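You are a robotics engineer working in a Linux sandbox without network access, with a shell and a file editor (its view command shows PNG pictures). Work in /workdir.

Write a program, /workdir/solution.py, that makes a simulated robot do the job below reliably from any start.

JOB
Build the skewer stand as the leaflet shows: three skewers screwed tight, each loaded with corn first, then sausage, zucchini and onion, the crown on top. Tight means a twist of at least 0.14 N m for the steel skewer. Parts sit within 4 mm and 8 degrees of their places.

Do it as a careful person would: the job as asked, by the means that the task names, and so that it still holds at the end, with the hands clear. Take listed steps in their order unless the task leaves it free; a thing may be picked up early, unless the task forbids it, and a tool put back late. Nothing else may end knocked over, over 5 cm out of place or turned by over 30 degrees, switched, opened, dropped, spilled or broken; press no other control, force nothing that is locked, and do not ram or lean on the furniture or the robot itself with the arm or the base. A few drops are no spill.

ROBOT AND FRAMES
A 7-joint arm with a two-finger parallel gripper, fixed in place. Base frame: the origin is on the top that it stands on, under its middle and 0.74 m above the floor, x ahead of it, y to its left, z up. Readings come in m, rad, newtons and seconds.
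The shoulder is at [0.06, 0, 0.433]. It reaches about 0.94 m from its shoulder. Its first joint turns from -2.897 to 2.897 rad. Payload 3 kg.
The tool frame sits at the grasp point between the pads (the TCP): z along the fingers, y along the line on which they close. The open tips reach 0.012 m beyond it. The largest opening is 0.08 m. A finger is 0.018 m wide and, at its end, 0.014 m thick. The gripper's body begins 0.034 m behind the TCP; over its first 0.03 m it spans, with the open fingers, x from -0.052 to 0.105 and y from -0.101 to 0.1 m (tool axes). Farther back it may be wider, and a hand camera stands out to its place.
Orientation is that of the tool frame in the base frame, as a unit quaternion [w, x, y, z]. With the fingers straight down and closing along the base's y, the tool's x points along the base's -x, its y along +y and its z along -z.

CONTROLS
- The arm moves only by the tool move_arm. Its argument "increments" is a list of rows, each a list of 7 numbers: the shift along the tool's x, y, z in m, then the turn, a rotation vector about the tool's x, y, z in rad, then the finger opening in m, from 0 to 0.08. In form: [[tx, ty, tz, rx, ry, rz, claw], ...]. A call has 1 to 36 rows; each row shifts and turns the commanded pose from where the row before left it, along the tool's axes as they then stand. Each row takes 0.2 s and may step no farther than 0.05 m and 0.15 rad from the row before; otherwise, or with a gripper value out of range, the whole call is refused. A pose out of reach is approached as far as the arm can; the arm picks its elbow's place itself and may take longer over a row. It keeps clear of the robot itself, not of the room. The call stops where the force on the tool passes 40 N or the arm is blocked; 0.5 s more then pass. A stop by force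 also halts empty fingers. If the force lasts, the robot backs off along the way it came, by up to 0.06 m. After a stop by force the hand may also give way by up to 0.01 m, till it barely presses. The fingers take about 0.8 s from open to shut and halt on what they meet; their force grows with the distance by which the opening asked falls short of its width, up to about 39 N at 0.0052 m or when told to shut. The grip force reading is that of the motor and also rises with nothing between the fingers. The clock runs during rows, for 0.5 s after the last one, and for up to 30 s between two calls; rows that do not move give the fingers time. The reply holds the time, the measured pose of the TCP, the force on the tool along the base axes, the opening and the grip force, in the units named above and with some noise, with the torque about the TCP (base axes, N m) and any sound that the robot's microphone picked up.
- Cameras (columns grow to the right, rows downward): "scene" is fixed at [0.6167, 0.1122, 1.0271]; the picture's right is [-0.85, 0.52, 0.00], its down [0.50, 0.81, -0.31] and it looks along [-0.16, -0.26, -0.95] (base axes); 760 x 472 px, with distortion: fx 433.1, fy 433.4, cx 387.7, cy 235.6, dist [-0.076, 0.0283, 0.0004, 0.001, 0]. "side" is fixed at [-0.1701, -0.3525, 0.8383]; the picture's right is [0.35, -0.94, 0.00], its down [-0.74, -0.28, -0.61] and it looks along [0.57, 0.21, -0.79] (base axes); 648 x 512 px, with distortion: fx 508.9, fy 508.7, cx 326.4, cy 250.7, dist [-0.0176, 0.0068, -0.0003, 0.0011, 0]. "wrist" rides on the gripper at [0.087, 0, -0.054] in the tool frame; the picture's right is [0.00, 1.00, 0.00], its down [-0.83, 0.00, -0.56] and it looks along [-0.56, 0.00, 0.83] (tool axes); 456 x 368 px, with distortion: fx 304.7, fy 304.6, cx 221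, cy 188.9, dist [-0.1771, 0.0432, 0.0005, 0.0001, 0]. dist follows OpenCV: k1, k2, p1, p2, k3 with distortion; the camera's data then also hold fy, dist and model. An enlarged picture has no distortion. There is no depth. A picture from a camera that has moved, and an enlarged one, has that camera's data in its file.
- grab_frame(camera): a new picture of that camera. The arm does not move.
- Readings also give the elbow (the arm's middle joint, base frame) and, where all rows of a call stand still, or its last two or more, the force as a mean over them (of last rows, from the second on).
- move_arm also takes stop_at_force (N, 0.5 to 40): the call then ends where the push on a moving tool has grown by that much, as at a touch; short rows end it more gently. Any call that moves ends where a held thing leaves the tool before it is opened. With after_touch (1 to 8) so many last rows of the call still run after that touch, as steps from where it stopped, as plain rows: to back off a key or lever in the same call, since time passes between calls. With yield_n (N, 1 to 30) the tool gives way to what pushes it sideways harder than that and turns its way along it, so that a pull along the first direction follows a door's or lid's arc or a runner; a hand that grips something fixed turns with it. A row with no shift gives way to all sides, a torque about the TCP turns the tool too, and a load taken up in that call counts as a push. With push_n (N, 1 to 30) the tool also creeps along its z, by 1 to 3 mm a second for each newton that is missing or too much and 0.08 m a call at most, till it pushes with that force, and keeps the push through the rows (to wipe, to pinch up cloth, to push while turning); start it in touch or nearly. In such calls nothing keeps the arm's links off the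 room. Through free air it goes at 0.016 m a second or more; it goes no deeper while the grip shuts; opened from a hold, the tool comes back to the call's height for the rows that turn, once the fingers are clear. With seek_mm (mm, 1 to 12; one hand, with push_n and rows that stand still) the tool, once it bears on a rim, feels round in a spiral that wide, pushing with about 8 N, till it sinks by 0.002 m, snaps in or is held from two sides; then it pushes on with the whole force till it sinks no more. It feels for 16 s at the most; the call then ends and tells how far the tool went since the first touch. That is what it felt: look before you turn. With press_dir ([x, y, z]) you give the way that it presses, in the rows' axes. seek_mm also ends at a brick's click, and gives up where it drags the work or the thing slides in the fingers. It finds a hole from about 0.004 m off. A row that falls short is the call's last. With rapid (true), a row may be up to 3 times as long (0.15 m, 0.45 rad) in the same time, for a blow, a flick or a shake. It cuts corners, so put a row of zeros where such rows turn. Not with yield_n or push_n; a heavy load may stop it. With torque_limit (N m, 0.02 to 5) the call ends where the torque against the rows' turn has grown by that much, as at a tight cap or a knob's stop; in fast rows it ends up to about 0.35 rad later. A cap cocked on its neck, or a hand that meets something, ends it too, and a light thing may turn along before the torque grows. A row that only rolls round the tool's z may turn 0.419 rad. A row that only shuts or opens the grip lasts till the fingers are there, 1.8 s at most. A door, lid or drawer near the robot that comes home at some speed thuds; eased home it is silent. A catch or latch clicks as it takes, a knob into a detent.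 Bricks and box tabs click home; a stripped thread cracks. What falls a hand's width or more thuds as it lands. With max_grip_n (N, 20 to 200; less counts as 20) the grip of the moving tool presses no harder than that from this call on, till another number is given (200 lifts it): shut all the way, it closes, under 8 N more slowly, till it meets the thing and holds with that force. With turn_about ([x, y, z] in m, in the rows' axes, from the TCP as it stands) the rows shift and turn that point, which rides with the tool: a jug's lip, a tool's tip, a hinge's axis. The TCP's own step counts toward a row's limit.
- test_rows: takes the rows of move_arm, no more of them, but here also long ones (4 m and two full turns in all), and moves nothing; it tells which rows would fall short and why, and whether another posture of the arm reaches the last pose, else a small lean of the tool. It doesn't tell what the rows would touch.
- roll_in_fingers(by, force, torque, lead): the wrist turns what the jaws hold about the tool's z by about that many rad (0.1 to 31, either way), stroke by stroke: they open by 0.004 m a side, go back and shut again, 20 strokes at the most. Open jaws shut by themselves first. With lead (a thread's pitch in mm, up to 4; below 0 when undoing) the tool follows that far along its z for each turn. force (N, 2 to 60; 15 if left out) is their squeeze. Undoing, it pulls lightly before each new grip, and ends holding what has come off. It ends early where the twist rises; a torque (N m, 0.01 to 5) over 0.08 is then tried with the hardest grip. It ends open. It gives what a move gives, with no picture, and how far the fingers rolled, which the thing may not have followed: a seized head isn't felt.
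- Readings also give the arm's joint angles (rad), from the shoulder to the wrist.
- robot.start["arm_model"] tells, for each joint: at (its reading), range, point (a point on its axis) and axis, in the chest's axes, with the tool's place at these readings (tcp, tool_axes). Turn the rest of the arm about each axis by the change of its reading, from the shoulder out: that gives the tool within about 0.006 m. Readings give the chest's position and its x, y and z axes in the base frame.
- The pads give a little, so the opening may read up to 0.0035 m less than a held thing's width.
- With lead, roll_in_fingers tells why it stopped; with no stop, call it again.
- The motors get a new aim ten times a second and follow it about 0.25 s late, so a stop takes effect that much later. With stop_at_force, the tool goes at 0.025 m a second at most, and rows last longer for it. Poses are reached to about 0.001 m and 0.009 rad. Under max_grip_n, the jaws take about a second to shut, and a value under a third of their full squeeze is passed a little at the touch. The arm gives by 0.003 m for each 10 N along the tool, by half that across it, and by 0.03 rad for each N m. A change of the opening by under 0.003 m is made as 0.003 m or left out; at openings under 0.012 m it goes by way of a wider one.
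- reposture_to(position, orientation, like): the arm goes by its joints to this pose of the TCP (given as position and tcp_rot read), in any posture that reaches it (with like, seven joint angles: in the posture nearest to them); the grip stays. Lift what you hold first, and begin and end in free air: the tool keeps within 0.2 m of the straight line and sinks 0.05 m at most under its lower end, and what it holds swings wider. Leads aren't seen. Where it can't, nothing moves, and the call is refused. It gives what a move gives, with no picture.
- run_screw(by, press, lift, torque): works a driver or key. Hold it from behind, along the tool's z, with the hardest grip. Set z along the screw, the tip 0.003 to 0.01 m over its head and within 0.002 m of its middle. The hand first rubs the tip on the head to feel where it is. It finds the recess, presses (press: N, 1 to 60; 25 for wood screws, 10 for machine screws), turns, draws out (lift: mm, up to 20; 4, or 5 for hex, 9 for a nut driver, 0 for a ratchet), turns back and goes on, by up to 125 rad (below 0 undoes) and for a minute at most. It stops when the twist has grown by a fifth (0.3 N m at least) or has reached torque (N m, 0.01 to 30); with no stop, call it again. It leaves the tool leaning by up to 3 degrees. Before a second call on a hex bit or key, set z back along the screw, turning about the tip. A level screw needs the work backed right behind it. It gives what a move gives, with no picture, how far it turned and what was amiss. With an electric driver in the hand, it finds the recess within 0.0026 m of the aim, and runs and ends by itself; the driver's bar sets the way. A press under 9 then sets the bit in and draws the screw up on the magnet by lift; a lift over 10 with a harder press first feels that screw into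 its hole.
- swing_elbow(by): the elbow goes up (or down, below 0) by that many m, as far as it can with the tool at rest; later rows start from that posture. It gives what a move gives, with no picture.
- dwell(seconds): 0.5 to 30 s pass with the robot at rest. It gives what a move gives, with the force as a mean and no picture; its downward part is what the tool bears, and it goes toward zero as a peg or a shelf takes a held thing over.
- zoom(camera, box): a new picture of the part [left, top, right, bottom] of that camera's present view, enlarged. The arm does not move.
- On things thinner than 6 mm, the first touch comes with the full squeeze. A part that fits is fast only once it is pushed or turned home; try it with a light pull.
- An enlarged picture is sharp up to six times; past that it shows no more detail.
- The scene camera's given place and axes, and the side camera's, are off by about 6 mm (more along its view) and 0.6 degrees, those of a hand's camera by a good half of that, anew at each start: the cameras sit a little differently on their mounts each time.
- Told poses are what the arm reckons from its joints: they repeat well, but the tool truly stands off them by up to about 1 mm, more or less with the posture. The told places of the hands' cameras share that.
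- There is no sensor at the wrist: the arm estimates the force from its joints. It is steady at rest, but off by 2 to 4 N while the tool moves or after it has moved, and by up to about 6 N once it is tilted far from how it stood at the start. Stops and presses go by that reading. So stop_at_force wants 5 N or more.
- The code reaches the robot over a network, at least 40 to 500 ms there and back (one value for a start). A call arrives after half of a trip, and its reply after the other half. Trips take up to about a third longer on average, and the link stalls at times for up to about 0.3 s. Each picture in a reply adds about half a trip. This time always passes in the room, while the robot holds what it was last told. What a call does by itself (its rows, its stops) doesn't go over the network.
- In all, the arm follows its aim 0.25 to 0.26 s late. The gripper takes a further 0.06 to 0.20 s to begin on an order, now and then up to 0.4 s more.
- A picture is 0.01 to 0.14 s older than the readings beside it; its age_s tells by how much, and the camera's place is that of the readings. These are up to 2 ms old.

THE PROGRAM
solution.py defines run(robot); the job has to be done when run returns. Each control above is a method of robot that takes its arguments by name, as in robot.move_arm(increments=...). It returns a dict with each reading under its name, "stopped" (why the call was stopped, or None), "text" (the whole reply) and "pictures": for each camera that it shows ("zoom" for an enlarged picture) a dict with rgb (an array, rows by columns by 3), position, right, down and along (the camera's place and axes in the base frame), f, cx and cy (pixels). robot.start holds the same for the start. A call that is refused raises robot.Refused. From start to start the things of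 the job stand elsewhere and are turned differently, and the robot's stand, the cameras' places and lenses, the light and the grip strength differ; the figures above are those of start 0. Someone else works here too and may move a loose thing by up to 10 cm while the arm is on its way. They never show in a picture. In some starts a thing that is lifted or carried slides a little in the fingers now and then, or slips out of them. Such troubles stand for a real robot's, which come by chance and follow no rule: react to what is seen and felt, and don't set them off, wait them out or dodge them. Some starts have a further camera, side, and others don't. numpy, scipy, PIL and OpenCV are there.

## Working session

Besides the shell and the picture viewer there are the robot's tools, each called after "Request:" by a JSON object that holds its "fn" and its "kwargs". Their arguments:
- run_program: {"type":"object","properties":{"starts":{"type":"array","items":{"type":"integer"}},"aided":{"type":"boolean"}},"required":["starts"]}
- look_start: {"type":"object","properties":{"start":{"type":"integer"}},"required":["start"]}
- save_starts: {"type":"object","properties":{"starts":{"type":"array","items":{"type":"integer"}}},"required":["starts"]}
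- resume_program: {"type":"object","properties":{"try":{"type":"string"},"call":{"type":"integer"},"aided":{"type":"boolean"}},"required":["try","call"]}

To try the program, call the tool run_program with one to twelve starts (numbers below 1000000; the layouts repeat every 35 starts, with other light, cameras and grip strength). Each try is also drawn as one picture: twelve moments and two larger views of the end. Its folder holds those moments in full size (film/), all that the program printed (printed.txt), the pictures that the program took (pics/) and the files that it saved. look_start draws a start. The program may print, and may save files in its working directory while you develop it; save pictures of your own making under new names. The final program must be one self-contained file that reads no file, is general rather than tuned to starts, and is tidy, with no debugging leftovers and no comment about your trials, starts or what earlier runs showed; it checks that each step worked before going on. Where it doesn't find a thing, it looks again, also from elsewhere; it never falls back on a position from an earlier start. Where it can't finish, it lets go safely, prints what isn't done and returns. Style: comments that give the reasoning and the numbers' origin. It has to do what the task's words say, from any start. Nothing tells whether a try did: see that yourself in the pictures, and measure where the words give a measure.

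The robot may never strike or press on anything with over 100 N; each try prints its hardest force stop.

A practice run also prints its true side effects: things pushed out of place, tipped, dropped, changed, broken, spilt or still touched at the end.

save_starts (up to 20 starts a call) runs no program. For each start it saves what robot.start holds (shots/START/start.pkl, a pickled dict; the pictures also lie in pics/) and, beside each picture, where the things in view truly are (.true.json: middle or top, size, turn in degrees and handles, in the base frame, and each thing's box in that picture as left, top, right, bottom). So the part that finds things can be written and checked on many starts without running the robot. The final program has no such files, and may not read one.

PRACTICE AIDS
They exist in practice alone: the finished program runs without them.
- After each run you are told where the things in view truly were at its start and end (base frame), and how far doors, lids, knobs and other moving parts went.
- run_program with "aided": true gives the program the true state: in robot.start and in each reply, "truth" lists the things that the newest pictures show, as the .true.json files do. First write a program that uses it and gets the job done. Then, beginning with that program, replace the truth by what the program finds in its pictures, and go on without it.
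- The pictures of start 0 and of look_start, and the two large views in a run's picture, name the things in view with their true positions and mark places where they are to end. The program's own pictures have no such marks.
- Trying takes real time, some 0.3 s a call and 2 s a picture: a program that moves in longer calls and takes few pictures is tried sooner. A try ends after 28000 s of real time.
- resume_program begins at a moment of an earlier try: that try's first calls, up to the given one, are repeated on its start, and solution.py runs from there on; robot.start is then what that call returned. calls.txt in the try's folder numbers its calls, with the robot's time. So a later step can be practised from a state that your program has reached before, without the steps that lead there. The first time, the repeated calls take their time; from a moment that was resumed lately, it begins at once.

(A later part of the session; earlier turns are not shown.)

```bash
cd /workdir && cat src/a_base.py src/b_view.py src/c_room.py src/d_fit.py
```

```text
"""Build the upright skewer stand of the leaflet.

The hand camera surveys the table, is calibrated on the pan, and then looks at each part
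again just before it is taken and just before it is put on. Lengths are in m, angles in
rad; a pose is a 4 x 4 matrix. Sizes of parts, room and hand were measured in calibrated
pictures, except where a comment names the robot's description.
"""
from collections import namedtuple
from contextlib import suppress
from copy import copy
from functools import cache, partial
from itertools import chain, combinations, permutations, product, repeat

import cv2
import numpy as np
from scipy.spatial import cKDTree
from scipy.spatial.transform import Rotation

UP = np.array([0.0, 0.0, 1.0])
TURN = 2 * np.pi


# ---------------------------------------------------------------------------- geometry

def pose(position=(0, 0, 0), turn=(0, 0, 0)):
    """A pose from a position and either a rotation vector or a matrix of axes."""
    result = np.eye(4)
    result[:3, :3] = turn if np.ndim(turn) == 2 else Rotation.from_rotvec(turn).as_matrix()
    result[:3, 3] = position
    return result


def place(frame, points):
    return np.asarray(points) @ frame[:3, :3].T + frame[:3, 3]


def inverse(frame):
    return pose(-frame[:3, 3] @ frame[:3, :3], frame[:3, :3].T)


def shifted(frame, by):
    return pose(by) @ frame


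def rotation_vector(matrix):
    return Rotation.from_matrix(matrix[:3, :3]).as_rotvec()


def unit(vectors):
    return vectors / (np.linalg.norm(vectors, axis=-1, keepdims=True) + 1e-12)


def dot(a, b):
    return (a * b).sum(-1, keepdims=True)


def heading(vector):
    return np.arctan2(vector[1], vector[0])


def level(angle):
    """The level unit vector with this heading."""
    return np.stack([np.cos(angle), np.sin(angle), np.zeros_like(angle)], -1)


def wrap(angle, period=TURN):
    return (angle + period / 2) % period - period / 2


def tilt(frame):
    return np.arccos(np.clip(frame[2, 2], -1, 1))


def apart(a, b):
    """Distance on the table's plane."""
    return np.linalg.norm(np.asarray(a)[..., :2] - np.asarray(b)[..., :2], axis=-1)


def circle(radius, height, count=48, centre=(0, 0, 0)):
    return radius * level(np.arange(count) * TURN / count) + height * UP + centre


def line(start, end, step):
    count = int(np.ceil(np.linalg.norm(np.subtract(end, start)) / step)) + 1
    return np.linspace(start, end, count)


def ramp(value, low, high):
    """0 at low, 1 at high and straight between."""
    return np.clip((value - low) / (high - low), 0, 1)


# ---------------------------------------------------------------------------- pictures

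class Camera:
    """What all pictures of the hand camera share: its true seat and its colour cast."""

    def __init__(self, start):
        model = start["arm_model"]
        tool = pose(start["position"], np.transpose(model["tool_axes"]))
        self.seat = inverse(tool) @ self.told_pose(start["pictures"]["wrist"])
        self.error = np.eye(4)
        self.doubt = 0.005  # how far the told place may be off until it is calibrated
        self.wood = np.zeros(2)

    @staticmethod
    def told_pose(picture):
        axes = np.stack([picture[name] for name in ("right", "down", "along")], 1)
        return pose(picture["position"], Rotation.from_matrix(axes).as_matrix())


class View:
    """One picture of the hand camera, read by points in the base frame."""

    def __init__(self, picture, camera, opening):
        self.camera, self.opening = camera, opening
        self.told = camera.told_pose(picture)
        self.tool = self.told @ inverse(camera.seat)
        self.focal = np.array([picture["f"], picture.get("fy", picture["f"])])
        self.middle = np.array([picture["cx"], picture["cy"]])
        self.distortion = picture.get("dist", (0, 0, 0, 0, 0))
        self.rgb = cv2.GaussianBlur(picture["rgb"].astype(np.float32), (0, 0), 0.7)
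        self.open = np.ones(self.rgb.shape[:2], np.uint8)
        self.open[:2], self.open[-2:], self.open[:, :2], self.open[:, -2:] = 0, 0, 0, 0
        for side in (-1, 1):
            self.hide(place(self.tool, self.finger(side)))

    def finger(self, side):
        """Corners round a finger, in tool axes, grown by the doubt in the camera's seat."""
        grow, inner = self.camera.doubt, self.opening / 2
        return [(x * (0.011 + grow), side * (inner + y), z)
                for x in (-1, 1)
                for y, z in ((-grow, 0.013 + grow), (0.016 + grow, 0.013 + grow),
                             (-grow, -0.03), (0.03 + grow, -0.03))]

    def hide(self, corners):
        """Leave out the part of the picture that a near body with these corners covers."""
        hull = cv2.convexHull(np.round(self.pixels(corners)).astype(np.int32))
        cv2.fillConvexPoly(self.open, hull, 0)

    @property
    def pose(self):
        return self.told @ self.camera.error

    @property
    def eye(self):
        return self.pose[:3, 3]

    def footprint(self):
        """Middle and half the side of a square that holds what the view shows of the table."""
        axis = self.pose[:3, 2]
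        reach = self.eye[2] / max(-axis[2], 0.6)
        return self.eye + reach * axis, min(0.9 * reach, 0.45)

    def pixels(self, points, error=None):
        frame = self.pose if error is None else self.told @ error
        local = (np.asarray(points) - frame[:3, 3]) @ frame[:3, :3]
        flat = local[..., :2] / np.maximum(local[..., 2:], 1e-4)
        # The lens model holds only inside the picture: keep what lies far out, far out.
        x, y = flat[..., 0].clip(-3, 3), flat[..., 1].clip(-3, 3)
        k1, k2, p1, p2, k3 = self.distortion
        r2 = np.minimum(x * x + y * y, 1.6)
        gain = 1 + r2 * (k1 + r2 * (k2 + r2 * k3))
        bent = np.stack([x * gain + 2 * p1 * x * y + p2 * (r2 + 2 * x * x),
                         y * gain + 2 * p2 * x * y + p1 * (r2 + 2 * y * y)], -1)
        return bent * self.focal + self.middle

    def read(self, pixels):
        """Colours at a grid of pixels, and whether each is in open view."""
        grid = np.atleast_2d(pixels.T).T.astype(np.float32).reshape(len(pixels), -1, 2)
        rgb = cv2.remap(self.rgb, grid, None, cv2.INTER_LINEAR, borderMode=cv2.BORDER_REPLICATE)
        seen = cv2.remap(self.open, grid, None, cv2.INTER_NEAREST) > 0
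        return rgb.reshape(*pixels.shape[:-1], 3), seen.reshape(pixels.shape[:-1])

    def tones(self, points):
        """Brightness, warmth and pinkness at these points, and whether each is seen.

        All three are logarithms, so shadow changes only the first. Warmth (red over blue)
        and pinkness (red and blue over green) count from the table's wood, which takes out
        the colour cast of the light and the camera.
        """
        rgb, seen = self.read(self.pixels(points))
        red, green, blue = np.moveaxis(np.log(rgb + 4), -1, 0)
        return Tones((red + green + blue) / 3, red - blue - self.camera.wood[0],
                     red + blue - 2 * green - self.camera.wood[1], seen)


Tones = namedtuple("Tones", "bright warm pink seen")


def plan_grid(centre, half, cell, height):
    """Points of a level square, as rows by columns by 3."""
    steps = np.arange(-half, half + cell / 2, cell)
    x, y = np.meshgrid(steps + centre[0], steps + centre[1])
    return np.stack([x, y, np.full_like(x, height)], -1)


# ---------------------------------------------------------------------------- the room

def plan_of(views, cell):
    """A plan of the table's plane: each cell has the tones of the view most nearly above."""
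    points = plan_grid((0.3, 0.0), 0.95, cell, 0.0)
    nearest = np.full(points.shape[:2], np.inf)
    layers = np.zeros((3, *nearest.shape), np.float32)
    for view in views:
        tones = view.tones(points)
        distance = np.where(tones.seen, apart(points, view.eye), np.inf)
        layers = np.where(distance < nearest, tones[:3], layers)
        nearest = np.minimum(nearest, distance)
    return points, Tones(*layers, np.isfinite(nearest))


def wood_colour(views):
    """Warmth and pinkness of the table: of all bright colours near the robot, the commonest."""
    points, plan = plan_of(views, 0.01)
    near = plan.seen & (apart(points, (0, 0)) < 0.6)
    near &= plan.bright > np.percentile(plan.bright[near], 80) - 0.7
    near &= plan.warm > np.percentile(plan.warm[near], 35)
    return views[0].camera.wood + [np.median(plan.warm[near]), np.median(plan.pink[near])]


# The table stands in a corner. Its own axes start there: x along the side wall, y along the
# back wall. The leaflet, an A3 card, leans towards the back wall on a narrower prop.
TABLE_DEPTH = 0.795
LEAFLET_FROM, LEAFLET_TO, LEAFLET_FOOT = 0.238, 0.661, 0.19
LEAFLET_LEAN, LEAFLET_TOP, OVERHANG = np.radians(30), 0.264, 0.06
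LEAFLET = np.array([(LEAFLET_FOOT - height * np.tan(LEAFLET_LEAN), side, height) for side, height in (
    (LEAFLET_FROM, 0), (LEAFLET_TO, 0), (LEAFLET_TO, LEAFLET_TOP), (LEAFLET_FROM, LEAFLET_TOP))])
BOARD_HEIGHT = 0.009
BOARD = np.array([[0.207, 0.112, -0.01], [0.498, 0.33, BOARD_HEIGHT]])  # the cutting board
WORK_WIDTH = 0.92  # beyond it stand the jars and the leaflet of another job
BOARD_RIM = np.array(list(product(*BOARD.T[:2], [BOARD_HEIGHT])))[[0, 1, 3, 2, 0]]
BORDERS = [  # where the wood ends at something pale, with the wood on the left
    ((0.05, 0, 0), (TABLE_DEPTH - 0.02, 0, 0)),
    ((LEAFLET_FOOT, LEAFLET_TO, 0), (LEAFLET_FOOT, LEAFLET_FROM, 0)),
    ((-0.005, 0.95, 0), (-0.005, 0.02, 0)),
    *zip(BOARD_RIM, BOARD_RIM[1:]),
]


def find_corner(views):
    """The pose of the table's corner, from a search of all places and headings."""
    cell = 0.01
    points, plan = plan_of(views, cell)
    wood = np.where(plan.seen, ramp(plan.warm, -0.3, 0.05) - 0.5, 0).astype(np.float32)
    wood[plan.warm > 0.55] = 0  # floor and cupboards are browner still and tell nothing
    best_score, best = -np.inf, None
    for angle in np.radians(np.arange(0, 360, 2)):
        pattern = np.zeros((201, 201), np.float32)
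        for (start, end), step in product(BORDERS, (-4, -3, -2, -1, 1, 2, 3, 4)):
            inward = level(heading(np.subtract(end, start)) + TURN / 4)
            strip = place(pose(turn=angle * UP), line(start, end, cell) + step * cell * inward)
            column, row, _ = np.round(strip / cell).astype(int).T + 100
            pattern[row, column] = np.sign(step)
        score = cv2.filter2D(wood, -1, pattern, borderType=cv2.BORDER_CONSTANT)
        if score.max() > best_score:
            best_score, best = score.max(), pose(points.reshape(-1, 3)[score.argmax()], angle * UP)
    return best


def corner_shape(eye):
    """The foot of the side wall and of the leaflet: the two that the hand comes close to."""
    return np.vstack([straight_edge(start, end, COOLER, 0.006) for start, end in BORDERS[:2]])


def leaflet_shape(eye):
    a, b, c, d = LEAFLET
    return np.vstack([straight_edge(a, b, WARMER, 0.008), straight_edge(b, c, DARKER, 0.004),
                      straight_edge(c, d, ANY, 0.008), straight_edge(d, a, DARKER, 0.004)])


def board_shape(eye):
    return np.vstack([straight_edge(end, start, WARMER, 0.006) for start, end in BORDERS[3:]])


def find_room(views):
    """Leaflet and board stand square to the walls, but not always in the same place."""
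    corner = fit(corner_shape, find_corner(views), views, (0.01, 0.01, 0, 0, 0, 0.025), 0.03, slack=0.002).pose
    leaflet = fit(leaflet_shape, corner, views, (0.005, 0.025, 0, 0, 0, 0.005), 0.06, slack=0.002).pose
    board = fit(board_shape, corner, views, (0.012, 0.012, 0, 0, 0, 0.005), 0.03, slack=0.002).pose
    return Room(corner, leaflet, board)


# ---------------------------------------------------------------------------- fitting outlines

# A shape is a function of the eye's place (in the shape's axes) that lists the edges in sight.
# Walking along an edge, its inside is on the left. The contrast says how brightness, warmth
# and pinkness change from the inside out; ANY takes whatever change there is.
ANY, BRIGHTER, DARKER, WARMER, COOLER = (0, 0, 0), (1, 0, 0), (-1, 0, 0), (0, 1, 0), (0, -1, 0)
TONE_AXES = np.array([[1 / 3, 1 / 3, 1 / 3], [1, 0, -1], [1, -2, 1]])
CLEAR_EDGE = 0.12  # change over two pixels; grain alone stays under half of it
Fit = namedtuple("Fit", "pose support count")


def edge(points, along, contrast):
    return np.hstack([points, np.broadcast_to(along, np.shape(points)),
                      np.broadcast_to(contrast, np.shape(points))])


def straight_edge(start, end, contrast, step=0.002):
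    return edge(line(start, end, step), np.subtract(end, start), contrast)


def round_edge(radius, height, contrast, centre=(0, 0, 0), count=48, keep=None):
    """A level circle; keep picks its points by their outward directions and places."""
    outward, points = circle(1, 0, count), circle(radius, height, count, centre)
    edges = edge(points, np.cross(UP, outward), contrast)
    return edges if keep is None else edges[keep(outward, points)]


def facing(eye, low, high):
    """Picks the points of a circle by the cosine between their outward direction and the eye."""
    def keep(outward, points):
        sight = (eye - points) / np.linalg.norm(eye - points, axis=1, keepdims=True)
        cosine = (outward * sight).sum(1)
        return (cosine >= low) & (cosine <= high)
    return keep


class Probe:
    """Strength of the picture's edges across each point of a shape, as a view shows it."""

    def __init__(self, view, shape, frame, reach):
        edges = shape(place(inverse(frame), view.eye))
        body, along, contrast = edges[:, :3], edges[:, 3:6], edges[:, 6:]
        pixels = view.pixels(place(frame, body))
        tangent = view.pixels(place(frame, body + 1e-4 * along)) - pixels
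        tangent /= np.linalg.norm(tangent, axis=1, keepdims=True) + 1e-12
        normal = tangent[:, ::-1] * [-1, 1]
        depth = np.linalg.norm(place(frame, body) - view.eye, axis=1)
        self.scale = np.median(depth) / view.focal[0]  # m for each pixel
        self.half = int(np.clip(reach / self.scale, 3, 45))
        across = np.arange(-self.half - 1, self.half + 2)[None, :, None] * normal[:, None]
        strips = [view.read(pixels[:, None] + across + side * tangent[:, None]) for side in (-1.5, 0, 1.5)]
        rgb, seen = np.mean([strip[0] for strip in strips], 0), strips[1][1]
        slope = (rgb[:, 2:] - rgb[:, :-2]) / (rgb.mean(1, keepdims=True) + 8) @ TONE_AXES.T
        strength = np.where(contrast.any(1)[:, None], (slope * contrast[:, None]).sum(2),
                            np.linalg.norm(slope * [1, 0.7, 0.5], axis=2))
        strength *= seen[:, 2:] & seen[:, :-2]
        use = seen[:, self.half - 1:self.half + 4].all(1)
        self.strength, self.use = strength[use], use
        # How far each point moves across its edge, in pixels, as the shape's pose (six
        # numbers) and the camera's seat (six more) change.
        nudges = [pose(step[:3], step[3:]) for step in np.eye(6) * 1e-5]
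        moved = [view.pixels(place(frame @ nudge, body)) for nudge in nudges]
        moved += [view.pixels(place(frame, body), view.camera.error @ nudge) for nudge in nudges]
        self.gain = ((np.array(moved) - pixels) * normal).sum(2).T[use] / 1e-5

    def score(self, changes, blur):
        """For each trial change, how much edge there is within blur (m) of the moved points."""
        width = max(blur / self.scale, 0.5)
        near = cv2.dilate(self.strength.clip(0, 2.5 * CLEAR_EDGE), np.ones((1, 1 + 2 * int(width / 2))))
        near = cv2.GaussianBlur(near, (2 * int(width) + 3, 1), width / 2 + 0.3)
        near[:, [0, -1]] = 0
        index = np.round(changes @ self.gain.T).astype(int).clip(-self.half, self.half) + self.half
        return near[np.arange(len(near)), index].sum(1)

    def peaks(self):
        """Where the best edge lies for each point (m, outward), and whether it is a clear one."""
        strength, rows = self.strength, np.arange(len(self.strength))
        offset = np.arange(-self.half, self.half + 1)
        index = (strength * np.exp(-0.5 * (offset / self.half) ** 2))[:, 1:-1].argmax(1) + 1
        before, peak, after = (strength[rows, index + k] for k in (-1, 0, 1))
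        fine = 0.5 * (after - before) / np.maximum(2 * peak - before - after, 1e-6)
        clear = (peak > CLEAR_EDGE / 2) & (peak >= before) & (peak >= after)
        return (offset[index] + fine.clip(-0.5, 0.5)) * self.scale, clear * ramp(peak, 0, CLEAR_EDGE)


def fit(shape, guess, views, doubt, reach, seat_doubt=np.zeros(6), slack=0.0004):
    """Move a shape from its guessed pose till its edges lie on those in the views.

    doubt holds the spreads of the guess (shifts, then turns, in the shape's axes; 0 holds
    one fast) and reach how far its edges may be off. With seat_doubt the camera's seat is
    corrected too. slack is how far a real edge may lie from the ideal one.
    """
    camera, seat = views[0].camera, views[0].camera.error
    spread, change = np.r_[doubt, seat_doubt], np.zeros(12)

    def probes(within):
        camera.error = seat @ pose(change[6:9], change[9:])
        frame = guess @ pose(change[:3], change[3:6])
        found = (Probe(view, shape, frame, within) for view in views)
        return frame, [probe for probe in found if len(probe.gain) >= 8]

    # Textures hold many false edges, so random trials of the whole outline come first,
    # ever closer round the best so far.
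    random = np.random.default_rng(0)
    for share in (1, 0.5, 0.25):
        seen = probes(reach * share)[1]
        trials = random.normal(size=(1500, 12)) * spread * share
        trials[0] = 0
        score = sum((probe.score(trials, reach * share / 5) for probe in seen), np.zeros(len(trials)))
        change += trials[score.argmax()]
    # Then least squares. Errors along an outline are not independent: a view counts as a
    # dozen points, however many were read.
    for share in (4, 3, 2, 1.5, 1, 1):
        normal, right = np.eye(12), -change / np.maximum(spread, 1e-12)
        for probe in probes(max(2 * slack * share, 0.0))[1]:
            offset, clear = probe.peaks()
            limit = max(slack, probe.scale / 2)
            weight = clear / (1 + (offset / (limit * share)) ** 2) ** 2 * 12 / len(offset) / limit ** 2
            gain = probe.gain * probe.scale * spread
            normal, right = normal + gain.T * weight @ gain, right + gain.T * weight @ offset
        change += np.linalg.solve(normal, right) * spread
    frame, seen = probes(2 * slack)
    hits = [(clear > 0.5) & (abs(offset) < max(2 * slack, 1.2 * probe.scale))
            for probe in seen for offset, clear in [probe.peaks()]]
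    hits = np.concatenate(hits + [np.zeros(0)])
    return Fit(frame, hits.mean() if len(hits) else 0.0, len(hits))


def likelier(near, wide):
    """A wide search always finds a few more edges in the background, so it has to win clearly."""
    return wide if wide.support > near.support + 0.2 else near
```

```bash
cd /workdir && python3 dev/mk.py dev/trace.py && cat dev/mk.py dev/brief.sh dev/tight.sh
```

```text
# builds solution.py = src + the given dev files
import sys,glob
src=''.join(open(f).read() for f in sorted(glob.glob('/workdir/src/[a-y]_*.py')))
for f in sys.argv[1:]: src+='\n'+open(f).read()
open('/workdir/solution.py','w').write(src)
#!/bin/bash
# the unusual lines of a run's traces
for d in /workdir/runs/$1; do echo "== $(basename $d) $(tail -1 $d/trace.txt) pecks: $(awk '/SCREW_ON|LOAD/{if(n>1)printf "%s:%d ",k,n; n=0;k=$2$3} /sink off/{n++} END{if(n>1)printf "%s:%d",k,n}' $d/trace.txt)"
grep -B${2:-0} -A${3:-0} ">>\|left the tool\|blocked\|limit at\|in_place False\|crack" $d/trace.txt | cut -c1-175; done
for d in /workdir/runs/$1; do echo "== $(basename $d) $(grep -h GRIP $d/trace.txt | cut -d' ' -f3)"; grep -h "TIGHTEN\|reach foot\|twist -\?0\.[0-9][0-9] \|  yaw" $d/trace.txt | python3 -c "
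import sys,re
for l in sys.stdin:
    if 'TIGHTEN' in l: print(l.split()[-1],end='')
    elif 'reach foot' in l: m=re.search(r'gap (\d+) side (\S+) \[\((\S+),',l); y0=None if not m or m[3]=='None' else float(m[3]); print(' ',m and m[2],end=': '); n=0; A=[]; W=[]
    elif 'yaw' in l:
        m=re.search(r'yaw \((\S+),.* F \[(.*)\]',l); y=None if m[1]=='None' else float(m[1])
        A.append('?' if None in (y,y0) else '%.0f'%((y0-y+180)%360-180)); W.append(float(tw)); n+=1
        if n==6: print(' '.join(A),'felt',' '.join('%.0f'%(100*w) for w in W),end=' | ')
    elif re.search(r'  twist',l): tw=l.split()[2]
print()
"; done
```

Request:
{"fn": "run_program", "kwargs": {"starts": [136,137,138,139,140,141,142,143,144,145,146,147], "aided": true}}

```text
start 136: the program ran to its end; ended at 1124 s after 665 calls; force stops 0; side effects: none; picture: runs/072_start136/film.png
truly, at the start (base frame, m): skewer pan middle [0.33, -0.313, 0.013], turned 180.0 degrees; corn wheel middle [0.679, -0.07, 0.014], turned 152.0 degrees; sausage slice middle [0.553, -0.196, 0.022], turned 137.0 degrees; zucchini slice middle [0.3, -0.133, 0.011], turned 115.0 degrees; onion slice middle [0.604, -0.567, 0.012], turned -73.0 degrees; corn wheel middle [0.72, -0.173, 0.014], turned -57.0 degrees; sausage slice middle [0.556, -0.409, 0.022], turned 87.0 degrees; zucchini slice middle [0.337, -0.451, 0.011], turned -167.0 degrees; onion slice middle [0.725, -0.333, 0.012], turned -152.0 degrees; corn wheel middle [0.486, -0.345, 0.023], turned -79.0 degrees; sausage slice middle [0.726, -0.52, 0.013], turned 152.0 degrees; zucchini slice middle [0.465, -0.071, 0.011], turned -122.0 degrees; onion slice middle [0.48, -0.446, 0.021], turned -49.0 degrees; skewer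 crown middle [0.135, -0.193, 0.017], turned -168.0 degrees; steel skewer middle [0.211, -0.422, 0.078], turned 170.0 degrees; steel skewer middle [0.14, -0.44, 0.078], turned 162.0 degrees
truly, at the end (base frame, m): skewer pan middle [0.33, -0.312, 0.013], turned -179.0 degrees; corn wheel middle [0.367, -0.302, 0.046], turned 63.0 degrees; zucchini slice middle [0.331, -0.366, 0.097], turned -125.0 degrees; onion slice middle [0.332, -0.365, 0.12], turned 152.0 degrees; corn wheel middle [0.331, -0.366, 0.046], turned 63.0 degrees; sausage slice middle [0.293, -0.302, 0.073], turned 79.0 degrees; zucchini slice middle [0.294, -0.302, 0.097], turned -106.0 degrees; onion slice middle [0.366, -0.301, 0.12], turned -121.0 degrees; corn wheel middle [0.293, -0.302, 0.046], turned -70.0 degrees; sausage slice middle [0.366, -0.302, 0.073], turned 77.0 degrees; zucchini slice middle [0.366, -0.301, 0.097], turned -94.0 degrees; onion slice middle [0.293, -0.303, 0.12], turned -1.0 degrees; skewer crown middle [0.33, -0.335, 0.149], turned -179.0 degrees; steel skewer middle [0.294, -0.303, 0.092], turned 36.0 degrees; steel skewer middle [0.331, -0.365, 0.092], turned -48.0 degrees; steel skewer middle [0.366, -0.302, 0.092], turned -41.0 degrees
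Try 1 to put corn on skewer 2 failed: the corn does not look as it should
Try 1 to put zucchini on skewer 1 failed: stopped in row 6: the held thing left the tool; the commanded pose is now the measured one
Try 1 to put onion on skewer 1 failed: stopped in row 6: the held thing left the tool; the commanded pose is now the measured one
The stand is built.

start 137: the program ran to its end; ended at 1332 s after 651 calls; force stops 0; side effects: none; picture: runs/072_start137/film.png
truly, at the start (base frame, m): skewer pan middle [0.275, -0.31, 0.013], turned -179.0 degrees; corn wheel middle [0.347, -0.135, 0.014], turned 165.0 degrees; sausage slice middle [0.544, -0.491, 0.018], turned 27.0 degrees; zucchini slice middle [0.451, -0.094, 0.011], turned 27.0 degrees; onion slice middle [0.667, -0.195, 0.012], turned 126.0 degrees; corn wheel middle [0.435, -0.216, 0.023], turned 168.0 degrees; sausage slice middle [0.528, -0.405, 0.022], turned 100.0 degrees; zucchini slice middle [0.585, -0.363, 0.02], turned 95.0 degrees; onion slice middle [0.672, -0.327, 0.012], turned 77.0 degrees; corn wheel middle [0.572, -0.58, 0.014], turned -82.0 degrees; sausage slice middle [0.303, -0.443, 0.013], turned 81.0 degrees; zucchini slice middle [0.586, -0.205, 0.02], turned 20.0 degrees; onion slice middle [0.43, -0.445, 0.021], turned -49.0 degrees; skewer crown middle [0.053, -0.222, 0.017], turned -160.0 degrees; steel skewer middle [0.14, -0.458, 0.078], turned -171.0 degrees; steel skewer middle [0.059, -0.405, 0.078], turned 164.0 degrees
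truly, at the end (base frame, m): skewer pan middle [0.277, -0.305, 0.013], turned 180.0 degrees; corn wheel middle [0.276, -0.358, 0.046], turned 120.0 degrees; sausage slice middle [0.313, -0.296, 0.073], turned -113.0 degrees; zucchini slice middle [0.24, -0.295, 0.097], turned -30.0 degrees; onion slice middle [0.313, -0.295, 0.12], turned 156.0 degrees; corn wheel middle [0.24, -0.295, 0.046], turned 176.0 degrees; sausage slice middle [0.276, -0.358, 0.073], turned 146.0 degrees; zucchini slice middle [0.277, -0.358, 0.097], turned 118.0 degrees; onion slice middle [0.276, -0.359, 0.12], turned 173.0 degrees; corn wheel middle [0.314, -0.295, 0.046], turned 0.0 degrees; sausage slice middle [0.24, -0.295, 0.073], turned 151.0 degrees; zucchini slice middle [0.314, -0.296, 0.097], turned -145.0 degrees; onion slice middle [0.241, -0.295, 0.12], turned 10.0 degrees; skewer crown middle [0.286, -0.311, 0.149], turned -60.0 degrees; steel skewer middle [0.24, -0.295, 0.092], turned -88.0 degrees; steel skewer middle [0.276, -0.358, 0.092], turned -30.0 degrees
Skewer 1 was turned till the pads slipped; the twist felt like 0.16 N m.
The stand is built.

start 138: the program ran to its end; ended at 1109 s after 543 calls; force stops 0; side effects: none; picture: runs/072_start138/film.png
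truly, at the start (base frame, m): skewer pan middle [0.402, 0.098, 0.013], turned -134.0 degrees; corn wheel middle [0.267, 0.224, 0.014], turned -118.0 degrees; sausage slice middle [0.469, 0.478, 0.013], turned 110.0 degrees; zucchini slice middle [0.644, 0.314, 0.02], turned 137.0 degrees; onion slice middle [0.814, 0.203, 0.012], turned 64.0 degrees; corn wheel middle [0.433, 0.323, 0.02], turned -173.0 degrees; sausage slice middle [0.361, 0.407, 0.013], turned 126.0 degrees; zucchini slice middle [0.562, 0.189, 0.02], turned -90.0 degrees; onion slice middle [0.654, 0.443, 0.012], turned 13.0 degrees; corn wheel middle [0.61, 0.109, 0.023], turned 73.0 degrees; sausage slice middle [0.468, -0.028, 0.013], turned -38.0 degrees; zucchini slice middle [0.584, 0.365, 0.02], turned -48.0 degrees; onion slice middle [0.711, 0.218, 0.021], turned 77.0 degrees; skewer crown middle [0.268, -0.008, 0.017], turned -134.0 degrees; steel skewer middle [0.394, -0.088, 0.078], turned -124.0 degrees; steel skewer middle [0.351, -0.121, 0.078], turned -149.0 degrees
truly, at the end (base frame, m): skewer pan middle [0.398, 0.104, 0.013], turned -135.0 degrees; corn wheel middle [0.366, 0.086, 0.046], turned -102.0 degrees; sausage slice middle [0.417, 0.137, 0.073], turned 139.0 degrees; zucchini slice middle [0.417, 0.137, 0.097], turned 166.0 degrees; onion slice middle [0.436, 0.067, 0.12], turned -154.0 degrees; corn wheel middle [0.417, 0.136, 0.046], turned -144.0 degrees; sausage slice middle [0.436, 0.067, 0.073], turned 82.0 degrees; zucchini slice middle [0.366, 0.086, 0.097], turned -113.0 degrees; onion slice middle [0.418, 0.137, 0.12], turned 132.0 degrees; corn wheel middle [0.436, 0.067, 0.046], turned -108.0 degrees; sausage slice middle [0.366, 0.086, 0.073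], turned 20.0 degrees; zucchini slice middle [0.436, 0.067, 0.097], turned 87.0 degrees; onion slice middle [0.365, 0.085, 0.12], turned -20.0 degrees; skewer crown middle [0.413, 0.089, 0.149], turned -135.0 degrees; steel skewer middle [0.366, 0.085, 0.092], turned -50.0 degrees; steel skewer middle [0.436, 0.067, 0.092], turned -74.0 degrees
The stand is built.

start 139: the program ran to its end; ended at 1278 s after 653 calls; force stops 0; side effects: none; picture: runs/072_start139/film.png
truly, at the start (base frame, m): skewer pan middle [0.339, 0.11, 0.013], turned 38.0 degrees; corn wheel middle [0.656, 0.227, 0.023], turned 112.0 degrees; sausage slice middle [0.796, 0.223, 0.013], turned -42.0 degrees; zucchini slice middle [0.59, 0.405, 0.011], turned -140.0 degrees; onion slice middle [0.703, 0.152, 0.019], turned -85.0 degrees; corn wheel middle [0.51, 0.289, 0.023], turned -122.0 degrees; sausage slice middle [0.458, -0.042, 0.013], turned 154.0 degrees; zucchini slice middle [0.421, 0.252, 0.02], turned -155.0 degrees; onion slice middle [0.502, 0.059, 0.012], turned -21.0 degrees; corn wheel middle [0.359, 0.397, 0.014], turned -17.0 degrees; sausage slice middle [0.703, 0.315, 0.013], turned 92.0 degrees; zucchini slice middle [0.51, 0.493, 0.011], turned 89.0 degrees; onion slice middle [0.534, 0.207, 0.021], turned 177.0 degrees; skewer crown middle [0.24, -0.031, 0.017], turned -138.0 degrees; steel skewer middle [0.381, -0.089, 0.078], turned -153.0 degrees; steel skewer middle [0.327, -0.132, 0.078], turned -111.0 degrees
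truly, at the end (base frame, m): skewer pan middle [0.324, 0.101, 0.013], turned 41.0 degrees; corn wheel middle [0.357, 0.117, 0.046], turned 167.0 degrees; sausage slice middle [0.288, 0.141, 0.073], turned 91.0 degrees; zucchini slice middle [0.289, 0.141, 0.097], turned -10.0 degrees; onion slice middle [0.357, 0.117, 0.12], turned 175.0 degrees; corn wheel middle [0.302, 0.07, 0.046], turned 166.0 degrees; sausage slice middle [0.358, 0.118, 0.073], turned 147.0 degrees; zucchini slice middle [0.303, 0.07, 0.097], turned -177.0 degrees; onion slice middle [0.302, 0.069, 0.12], turned 4.0 degrees; corn wheel middle [0.289, 0.141, 0.046], turned -29.0 degrees; sausage slice middle [0.303, 0.069, 0.073], turned -158.0 degrees; zucchini slice middle [0.357, 0.117, 0.097], turned -141.0 degrees; onion slice middle [0.289, 0.141, 0.12], turned 163.0 degrees; skewer crown middle [0.326, 0.111, 0.149], turned -80.0 degrees; steel skewer middle [0.302, 0.069, 0.092], turned -59.0 degrees; steel skewer middle [0.288, 0.141, 0.092], turned -18.0 degrees
Try 1 to screw on skewer 1 failed: stopped in row 8: the held thing left the tool; the commanded pose is now the measured one
Try 1 to put sausage on skewer 1 failed: stopped in row 7: the arm was blocked (forearm on something outside); the commanded pose is now the measured one
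Try 2 to put sausage on skewer 1 failed: there is no way to put the sausage on
Try 1 to put onion on skewer 2 failed: stopped in row 5: the held thing left the tool; the commanded pose is now the measured one
The stand is built.

start 140: the program ran to its end; ended at 1082 s after 570 calls; force stops 0; side effects: none; picture: runs/072_start140/film.png
truly, at the start (base frame, m): skewer pan middle [0.311, -0.214, 0.013], turned -178.0 degrees; corn wheel middle [0.707, -0.281, 0.014], turned -23.0 degrees; sausage slice middle [0.471, -0.276, 0.022], turned 126.0 degrees; zucchini slice middle [0.465, -0.035, 0.011], turned 60.0 degrees; onion slice middle [0.632, -0.387, 0.019], turned -56.0 degrees; corn wheel middle [0.524, 0.043, 0.014], turned 74.0 degrees; sausage slice middle [0.675, -0.047, 0.013], turned -151.0 degrees; zucchini slice middle [0.236, -0.06, 0.011], turned 119.0 degrees; onion slice middle [0.615, -0.163, 0.021], turned 67.0 degrees; corn wheel middle [0.481, -0.198, 0.023], turned 106.0 degrees; sausage slice middle [0.385, -0.068, 0.013], turned 84.0 degrees; zucchini slice middle [0.325, -0.352, 0.011], turned 179.0 degrees; onion slice middle [0.573, -0.042, 0.012], turned -84.0 degrees; skewer crown middle [0.102, -0.22, 0.017], turned 171.0 degrees; steel skewer middle [0.259, -0.351, 0.078], turned -152.0 degrees; steel skewer middle [0.13, -0.308, 0.078], turned -179.0 degrees
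truly, at the end (base frame, m): skewer pan middle [0.313, -0.21, 0.013], turned -179.0 degrees; corn wheel middle [0.35, -0.2, 0.046], turned -82.0 degrees; sausage slice middle [0.314, -0.263, 0.073], turned 164.0 degrees; zucchini slice middle [0.35, -0.2, 0.097], turned -21.0 degrees; onion slice middle [0.35, -0.201, 0.12], turned -3.0 degrees; corn wheel middle [0.315, -0.263, 0.046], turned 91.0 degrees; sausage slice middle [0.35, -0.2, 0.073], turned 116.0 degrees; zucchini slice middle [0.315, -0.264, 0.097], turned 120.0 degrees; onion slice middle [0.277, -0.2, 0.12], turned 116.0 degrees; corn wheel middle [0.278, -0.201, 0.046], turned 138.0 degrees; sausage slice middle [0.277, -0.201, 0.073], turned -3.0 degrees; zucchini slice middle [0.278, -0.201, 0.097], turned -100.0 degrees; onion slice middle [0.314, -0.264, 0.12], turned -112.0 degrees; skewer crown middle [0.314, -0.231, 0.149], turned -179.0 degrees; steel skewer middle [0.277, -0.201, 0.092], turned -67.0 degrees; steel skewer middle [0.314, -0.264, 0.092], turned -103.0 degrees
The stand is built.

start 141: the program ran to its end; ended at 1052 s after 545 calls; force stops 0; side effects: none; picture: runs/072_start141/film.png
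truly, at the start (base frame, m): skewer pan middle [0.214, -0.361, 0.013], turned -178.0 degrees; corn wheel middle [0.604, -0.125, 0.014], turned -86.0 degrees; sausage slice middle [0.362, -0.224, 0.022], turned 36.0 degrees; zucchini slice middle [0.623, -0.416, 0.011], turned 179.0 degrees; onion slice middle [0.49, -0.135, 0.012], turned -133.0 degrees; corn wheel middle [0.282, -0.208, 0.014], turned 39.0 degrees; sausage slice middle [0.561, -0.463, 0.022], turned 44.0 degrees; zucchini slice middle [0.512, -0.229, 0.02], turned 60.0 degrees; onion slice middle [0.578, -0.3, 0.017], turned -179.0 degrees; corn wheel middle [0.324, -0.085, 0.014], turned -58.0 degrees; sausage slice middle [0.537, -0.542, 0.013], turned 153.0 degrees; zucchini slice middle [0.461, -0.432, 0.02], turned 85.0 degrees; onion slice middle [0.475, -0.304, 0.021], turned 154.0 degrees; skewer crown middle [-0.011, -0.311, 0.017], turned -168.0 degrees; steel skewer middle [0.068, -0.425, 0.078], turned 163.0 degrees; steel skewer middle [0.006, -0.417, 0.078], turned 158.0 degrees
truly, at the end (base frame, m): skewer pan middle [0.215, -0.359, 0.013], turned -178.0 degrees; corn wheel middle [0.251, -0.348, 0.046], turned 140.0 degrees; sausage slice middle [0.179, -0.35, 0.073], turned 98.0 degrees; zucchini slice middle [0.251, -0.348, 0.097], turned -90.0 degrees; onion slice middle [0.217, -0.412, 0.12], turned -13.0 degrees; corn wheel middle [0.178, -0.35, 0.046], turned -19.0 degrees; sausage slice middle [0.217, -0.413, 0.073], turned 114.0 degrees; zucchini slice middle [0.216, -0.412, 0.097], turned -126.0 degrees; onion slice middle [0.251, -0.348, 0.12], turned -163.0 degrees; corn wheel middle [0.217, -0.412, 0.046], turned 63.0 degrees; sausage slice middle [0.251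, -0.347, 0.073], turned 46.0 degrees; zucchini slice middle [0.179, -0.35, 0.097], turned 176.0 degrees; onion slice middle [0.178, -0.35, 0.12], turned 140.0 degrees; skewer crown middle [0.215, -0.381, 0.149], turned -178.0 degrees; steel skewer middle [0.178, -0.35, 0.092], turned -59.0 degrees; steel skewer middle [0.217, -0.412, 0.092], turned -73.0 degrees
The stand is built.

start 142: the program ran to its end; ended at 1403 s after 689 calls; force stops 0; side effects: none; picture: runs/072_start142/film.png
truly, at the start (base frame, m): skewer pan middle [0.42, 0.047, 0.013], turned -135.0 degrees; corn wheel middle [0.63, 0.393, 0.014], turned -60.0 degrees; sausage slice middle [0.826, 0.053, 0.013], turned -176.0 degrees; zucchini slice middle [0.599, 0.282, 0.02], turned 29.0 degrees; onion slice middle [0.678, 0.197, 0.021], turned -118.0 degrees; corn wheel middle [0.607, 0.064, 0.023], turned 179.0 degrees; sausage slice middle [0.293, 0.243, 0.013], turned 33.0 degrees; zucchini slice middle [0.526, 0.435, 0.011], turned 20.0 degrees; onion slice middle [0.541, 0.237, 0.021], turned 38.0 degrees; corn wheel middle [0.286, 0.005, 0.014], turned 133.0 degrees; sausage slice middle [0.47, -0.088, 0.013], turned -176.0 degrees; zucchini slice middle [0.548, 0.142, 0.02], turned 17.0 degrees; onion slice middle [0.733, 0.285, 0.012], turned -179.0 degrees; skewer crown middle [0.327, -0.081, 0.017], turned -123.0 degrees; steel skewer middle [0.409, -0.12, 0.078], turned -120.0 degrees; steel skewer middle [0.35, -0.183, 0.078], turned -138.0 degrees
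truly, at the end (base frame, m): skewer pan middle [0.418, 0.05, 0.013], turned -134.0 degrees; corn wheel middle [0.436, 0.083, 0.046], turned 54.0 degrees; zucchini slice middle [0.457, 0.012, 0.097], turned 151.0 degrees; onion slice middle [0.457, 0.013, 0.12], turned 87.0 degrees; corn wheel middle [0.456, 0.012, 0.046], turned -30.0 degrees; sausage slice middle [0.456, 0.013, 0.073], turned 137.0 degrees; zucchini slice middle [0.437, 0.083, 0.097], turned -68.0 degrees; onion slice middle [0.386, 0.03, 0.12], turned 54.0 degrees; corn wheel middle [0.386, 0.03, 0.046], turned 173.0 degrees; sausage slice middle [0.387, 0.03, 0.073], turned -115.0 degrees; zucchini slice middle [0.386, 0.03, 0.097], turned -51.0 degrees; onion slice middle [0.437, 0.084, 0.12], turned 41.0 degrees; skewer crown middle [0.43, 0.052, 0.149], turned -14.0 degrees; steel skewer middle [0.386, 0.03, 0.092], turned -35.0 degrees; steel skewer middle [0.457, 0.013, 0.092], turned -68.0 degrees; steel skewer middle [0.437, 0.083, 0.092], turned 39.0 degrees
pull sausage [-0.0267  0.0537  0.    ]
Try 1 to put zucchini on skewer 1 failed: the zucchini does not look as it should
Try 1 to put onion on skewer 2 failed: the onion has slid in the fingers
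Try 2 to put onion on skewer 2 failed: stopped in row 16: the held thing left the tool; the commanded pose is now the measured one
Try 3 to put onion on skewer 2 failed: stopped in row 5: the held thing left the tool; the commanded pose is now the measured one
The stand is built.

start 143: the program ran to its end; ended at 1140 s after 562 calls; force stops 0; side effects: none; picture: runs/072_start143/film.png
truly, at the start (base frame, m): skewer pan middle [0.28, -0.313, 0.013], turned 180.0 degrees; corn wheel middle [0.591, -0.26, 0.023], turned -168.0 degrees; sausage slice middle [0.471, -0.379, 0.022], turned 180.0 degrees; zucchini slice middle [0.673, -0.431, 0.011], turned -149.0 degrees; onion slice middle [0.587, -0.433, 0.021], turned 38.0 degrees; corn wheel middle [0.286, -0.161, 0.014], turned 100.0 degrees; sausage slice middle [0.609, -0.574, 0.013], turned -57.0 degrees; zucchini slice middle [0.553, -0.339, 0.02], turned 68.0 degrees; onion slice middle [0.418, -0.219, 0.021], turned 123.0 degrees; corn wheel middle [0.368, -0.044, 0.014], turned 117.0 degrees; sausage slice middle [0.681, -0.305, 0.013], turned -16.0 degrees; zucchini slice middle [0.657, -0.161, 0.011], turned -7.0 degrees; onion slice middle [0.254, -0.452, 0.012], turned -110.0 degrees; skewer crown middle [0.075, -0.235, 0.017], turned 180.0 degrees; steel skewer middle [0.114, -0.416, 0.078], turned -167.0 degrees; steel skewer middle [0.074, -0.466, 0.078], turned 169.0 degrees
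truly, at the end (base frame, m): skewer pan middle [0.282, -0.311, 0.013], turned -178.0 degrees; corn wheel middle [0.319, -0.301, 0.046], turned -23.0 degrees; sausage slice middle [0.245, -0.302, 0.073], turned 175.0 degrees; zucchini slice middle [0.283, -0.365, 0.097], turned -49.0 degrees; onion slice middle [0.319, -0.3, 0.12], turned -17.0 degrees; corn wheel middle [0.245, -0.302, 0.046], turned 139.0 degrees; sausage slice middle [0.318, -0.301, 0.073], turned 86.0 degrees; zucchini slice middle [0.245, -0.302, 0.097], turned -65.0 degrees; onion slice middle [0.284, -0.365, 0.12], turned 73.0 degrees; corn wheel middle [0.284, -0.364, 0.046], turned -122.0 degrees; sausage slice middle [0.283, -0.364, 0.073], turned 77.0 degrees; zucchini slice middle [0.318, -0.301, 0.097], turned -130.0 degrees; onion slice middle [0.246, -0.303, 0.12], turned -35.0 degrees; skewer crown middle [0.282, -0.333, 0.149], turned -178.0 degrees; steel skewer middle [0.245, -0.303, 0.092], turned 96.0 degrees; steel skewer middle [0.318, -0.301, 0.092], turned -32.0 degrees
Try 1 to put onion on skewer 1 failed: stopped in row 6: the held thing left the tool; the commanded pose is now the measured one
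pull onion [0.0548 0.0245 0.    ]
The stand is built.

start 144: the program ran to its end; ended at 1137 s after 576 calls; force stops 0; side effects: none; picture: runs/072_start144/film.png
truly, at the start (base frame, m): skewer pan middle [0.338, -0.161, 0.013], turned -175.0 degrees; corn wheel middle [0.637, -0.101, 0.023], turned 162.0 degrees; sausage slice middle [0.713, 0.029, 0.013], turned 1.0 degrees; zucchini slice middle [0.388, 0.113, 0.011], turned -152.0 degrees; onion slice middle [0.632, -0.18, 0.021], turned -58.0 degrees; corn wheel middle [0.66, 0.093, 0.014], turned 164.0 degrees; sausage slice middle [0.393, -0.309, 0.013], turned -150.0 degrees; zucchini slice middle [0.674, -0.423, 0.011], turned 129.0 degrees; onion slice middle [0.725, -0.293, 0.012], turned 150.0 degrees; corn wheel middle [0.591, -0.369, 0.014], turned 54.0 degrees; sausage slice middle [0.722, -0.147, 0.013], turned -32.0 degrees; zucchini slice middle [0.328, 0.02, 0.011], turned -71.0 degrees; onion slice middle [0.614, -0.277, 0.021], turned 96.0 degrees; skewer crown middle [0.174, -0.194, 0.017], turned 172.0 degrees; steel skewer middle [0.26, -0.306, 0.078], turned -151.0 degrees; steel skewer middle [0.191, -0.279, 0.078], turned -165.0 degrees
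truly, at the end (base frame, m): skewer pan middle [0.339, -0.158, 0.013], turned -175.0 degrees; corn wheel middle [0.302, -0.151, 0.046], turned 79.0 degrees; sausage slice middle [0.374, -0.145, 0.073], turned -54.0 degrees; zucchini slice middle [0.344, -0.211, 0.097], turned 164.0 degrees; onion slice middle [0.343, -0.211, 0.12], turned 46.0 degrees; corn wheel middle [0.374, -0.144, 0.046], turned 109.0 degrees; sausage slice middle [0.302, -0.152, 0.073], turned -95.0 degrees; zucchini slice middle [0.373, -0.146, 0.097], turned 109.0 degrees; onion slice middle [0.373, -0.144, 0.12], turned -89.0 degrees; corn wheel middle [0.343, -0.211, 0.046], turned 52.0 degrees; sausage slice middle [0.344, -0.211, 0.073], turned 84.0 degrees; zucchini slice middle [0.302, -0.152, 0.097], turned -43.0 degrees; onion slice middle [0.301, -0.152, 0.12], turned 130.0 degrees; skewer crown middle [0.341, -0.18, 0.149], turned -175.0 degrees; steel skewer middle [0.301, -0.152, 0.092], turned -64.0 degrees; steel skewer middle [0.343, -0.211, 0.092], turned -100.0 degrees
Try 1 to put corn on skewer 1 failed: stopped in row 4: the held thing left the tool; the commanded pose is now the measured one
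The stand is built.

start 145: the program ran to its end; ended at 1250 s after 636 calls; force stops 0; side effects: none; picture: runs/072_start145/film.png
truly, at the start (base frame, m): skewer pan middle [0.322, 0.11, 0.013], turned -141.0 degrees; corn wheel middle [0.694, 0.416, 0.014], turned 125.0 degrees; sausage slice middle [0.779, 0.318, 0.013], turned -66.0 degrees; zucchini slice middle [0.506, 0.055, 0.011], turned 131.0 degrees; onion slice middle [0.663, 0.339, 0.021], turned 91.0 degrees; corn wheel middle [0.389, 0.481, 0.014], turned 3.0 degrees; sausage slice middle [0.452, 0.285, 0.022], turned -24.0 degrees; zucchini slice middle [0.787, 0.159, 0.011], turned 64.0 degrees; onion slice middle [0.666, 0.19, 0.021], turned -131.0 degrees; corn wheel middle [0.485, 0.436, 0.014], turned 30.0 degrees; sausage slice middle [0.496, 0.232, 0.022], turned 128.0 degrees; zucchini slice middle [0.528, 0.322, 0.02], turned -168.0 degrees; onion slice middle [0.597, 0.107, 0.021], turned -155.0 degrees; skewer crown middle [0.37, -0.281, 0.017], turned -174.0 degrees; steel skewer middle [0.406, -0.018, 0.078], turned -127.0 degrees; steel skewer middle [0.283, -0.043, 0.078], turned -118.0 degrees
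truly, at the end (base frame, m): skewer pan middle [0.318, 0.113, 0.013], turned -142.0 degrees; corn wheel middle [0.341, 0.143, 0.046], turned -56.0 degrees; sausage slice middle [0.34, 0.143, 0.073], turned 110.0 degrees; zucchini slice middle [0.283, 0.098, 0.097], turned 152.0 degrees; onion slice middle [0.351, 0.072, 0.12], turned 129.0 degrees; corn wheel middle [0.351, 0.071, 0.046], turned -33.0 degrees; sausage slice middle [0.284, 0.098, 0.073], turned -166.0 degrees; zucchini slice middle [0.341, 0.144, 0.097], turned 2.0 degrees; onion slice middle [0.341, 0.143, 0.12], turned -140.0 degrees; corn wheel middle [0.283, 0.099, 0.046], turned -82.0 degrees; sausage slice middle [0.351, 0.071, 0.073], turned 151.0 degrees; zucchini slice middle [0.351, 0.071, 0.097], turned -126.0 degrees; onion slice middle [0.284, 0.098, 0.12], turned 116.0 degrees; skewer crown middle [0.332, 0.096, 0.149], turned -142.0 degrees; steel skewer middle [0.284, 0.098, 0.092], turned -52.0 degrees; steel skewer middle [0.351, 0.071, 0.092], turned -58.0 degrees
Try 1 to put onion on skewer 2 failed: the onion has slid in the fingers
Try 1 to put the crown on failed: there is no way to put the crown on
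The stand is built.

start 146: the program ran to its end; ended at 1348 s after 639 calls; force stops 0; side effects: none; picture: runs/072_start146/film.png
truly, at the start (base frame, m): skewer pan middle [0.223, -0.344, 0.013], turned -174.0 degrees; corn wheel middle [0.385, -0.366, 0.023], turned 63.0 degrees; sausage slice middle [0.503, -0.542, 0.013], turned 51.0 degrees; zucchini slice middle [0.606, -0.243, 0.011], turned 159.0 degrees; onion slice middle [0.578, -0.554, 0.012], turned 112.0 degrees; corn wheel middle [0.445, -0.094, 0.014], turned 30.0 degrees; sausage slice middle [0.566, -0.161, 0.013], turned 85.0 degrees; zucchini slice middle [0.62, -0.397, 0.011], turned -29.0 degrees; onion slice middle [0.475, -0.24, 0.021], turned -169.0 degrees; corn wheel middle [0.266, -0.136, 0.014], turned 110.0 degrees; sausage slice middle [0.609, -0.313, 0.013], turned -154.0 degrees; zucchini slice middle [0.534, -0.347, 0.02], turned -37.0 degrees; onion slice middle [0.4, -0.284, 0.021], turned 42.0 degrees; skewer crown middle [-0.015, -0.328, 0.017], turned 174.0 degrees; steel skewer middle [0.064, -0.419, 0.078], turned -176.0 degrees; steel skewer middle [0.016, -0.418, 0.078], turned 175.0 degrees
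truly, at the end (base frame, m): skewer pan middle [0.224, -0.34, 0.013], turned -175.0 degrees; corn wheel middle [0.186, -0.333, 0.046], turned 23.0 degrees; sausage slice middle [0.187, -0.333, 0.073], turned 46.0 degrees; zucchini slice middle [0.228, -0.394, 0.097], turned -107.0 degrees; onion slice middle [0.259, -0.327, 0.12], turned -57.0 degrees; corn wheel middle [0.26, -0.327, 0.046], turned -56.0 degrees; sausage slice middle [0.259, -0.327, 0.073], turned 1.0 degrees; zucchini slice middle [0.259, -0.327, 0.097], turned 66.0 degrees; onion slice middle [0.228, -0.393, 0.12], turned -51.0 degrees; corn wheel middle [0.228, -0.393, 0.046], turned 114.0 degrees; sausage slice middle [0.228, -0.393, 0.073], turned -37.0 degrees; zucchini slice middle [0.187, -0.333, 0.097], turned -2.0 degrees; onion slice middle [0.186, -0.333, 0.12], turned 24.0 degrees; skewer crown middle [0.225, -0.361, 0.149], turned -175.0 degrees; steel skewer middle [0.187, -0.333, 0.092], turned 68.0 degrees; steel skewer middle [0.228, -0.393, 0.092], turned 0.0 degrees
Try 1 to put sausage on skewer 3 failed: the sausage cannot be approached
Try 2 to put sausage on skewer 3 failed: the sausage cannot be approached
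Try 3 to put sausage on skewer 3 failed: the sausage cannot be approached
Try 4 to put sausage on skewer 3 failed: the sausage cannot be approached
The stand is built.

start 147: the program ran to its end; ended at 1048 s after 571 calls; force stops 0; side effects: none; picture: runs/072_start147/film.png
truly, at the start (base frame, m): skewer pan middle [0.312, -0.311, 0.013], turned -176.0 degrees; corn wheel middle [0.71, -0.324, 0.014], turned 106.0 degrees; sausage slice middle [0.548, -0.409, 0.022], turned 176.0 degrees; zucchini slice middle [0.578, -0.225, 0.02], turned 131.0 degrees; onion slice middle [0.48, -0.308, 0.021], turned 100.0 degrees; corn wheel middle [0.668, -0.093, 0.014], turned 138.0 degrees; sausage slice middle [0.314, -0.452, 0.013], turned -112.0 degrees; zucchini slice middle [0.388, -0.127, 0.011], turned -93.0 degrees; onion slice middle [0.717, -0.45, 0.012], turned 117.0 degrees; corn wheel middle [0.506, -0.111, 0.014], turned -91.0 degrees; sausage slice middle [0.209, -0.448, 0.013], turned -98.0 degrees; zucchini slice middle [0.467, -0.393, 0.02], turned 113.0 degrees; onion slice middle [0.647, -0.533, 0.012], turned 161.0 degrees; skewer crown middle [0.119, -0.296, 0.017], turned 175.0 degrees; steel skewer middle [0.172, -0.394, 0.078], turned -176.0 degrees; steel skewer middle [0.104, -0.421, 0.078], turned -179.0 degrees
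truly, at the end (base frame, m): skewer pan middle [0.314, -0.309, 0.013], turned -176.0 degrees; corn wheel middle [0.318, -0.362, 0.046], turned -159.0 degrees; sausage slice middle [0.349, -0.297, 0.073], turned -76.0 degrees; zucchini slice middle [0.349, -0.297, 0.097], turned -8.0 degrees; onion slice middle [0.276, -0.303, 0.12], turned 134.0 degrees; corn wheel middle [0.349, -0.297, 0.046], turned -30.0 degrees; sausage slice middle [0.277, -0.302, 0.073], turned -69.0 degrees; zucchini slice middle [0.318, -0.362, 0.097], turned -61.0 degrees; onion slice middle [0.349, -0.297, 0.12], turned 150.0 degrees; corn wheel middle [0.276, -0.302, 0.046], turned -87.0 degrees; sausage slice middle [0.318, -0.362, 0.073], turned -51.0 degrees; zucchini slice middle [0.276, -0.302, 0.097], turned 161.0 degrees; onion slice middle [0.317, -0.362, 0.12], turned -77.0 degrees; skewer crown middle [0.315, -0.331, 0.149], turned -176.0 degrees; steel skewer middle [0.277, -0.302, 0.092], turned 47.0 degrees; steel skewer middle [0.318, -0.362, 0.092], turned -18.0 degrees
The stand is built.
```

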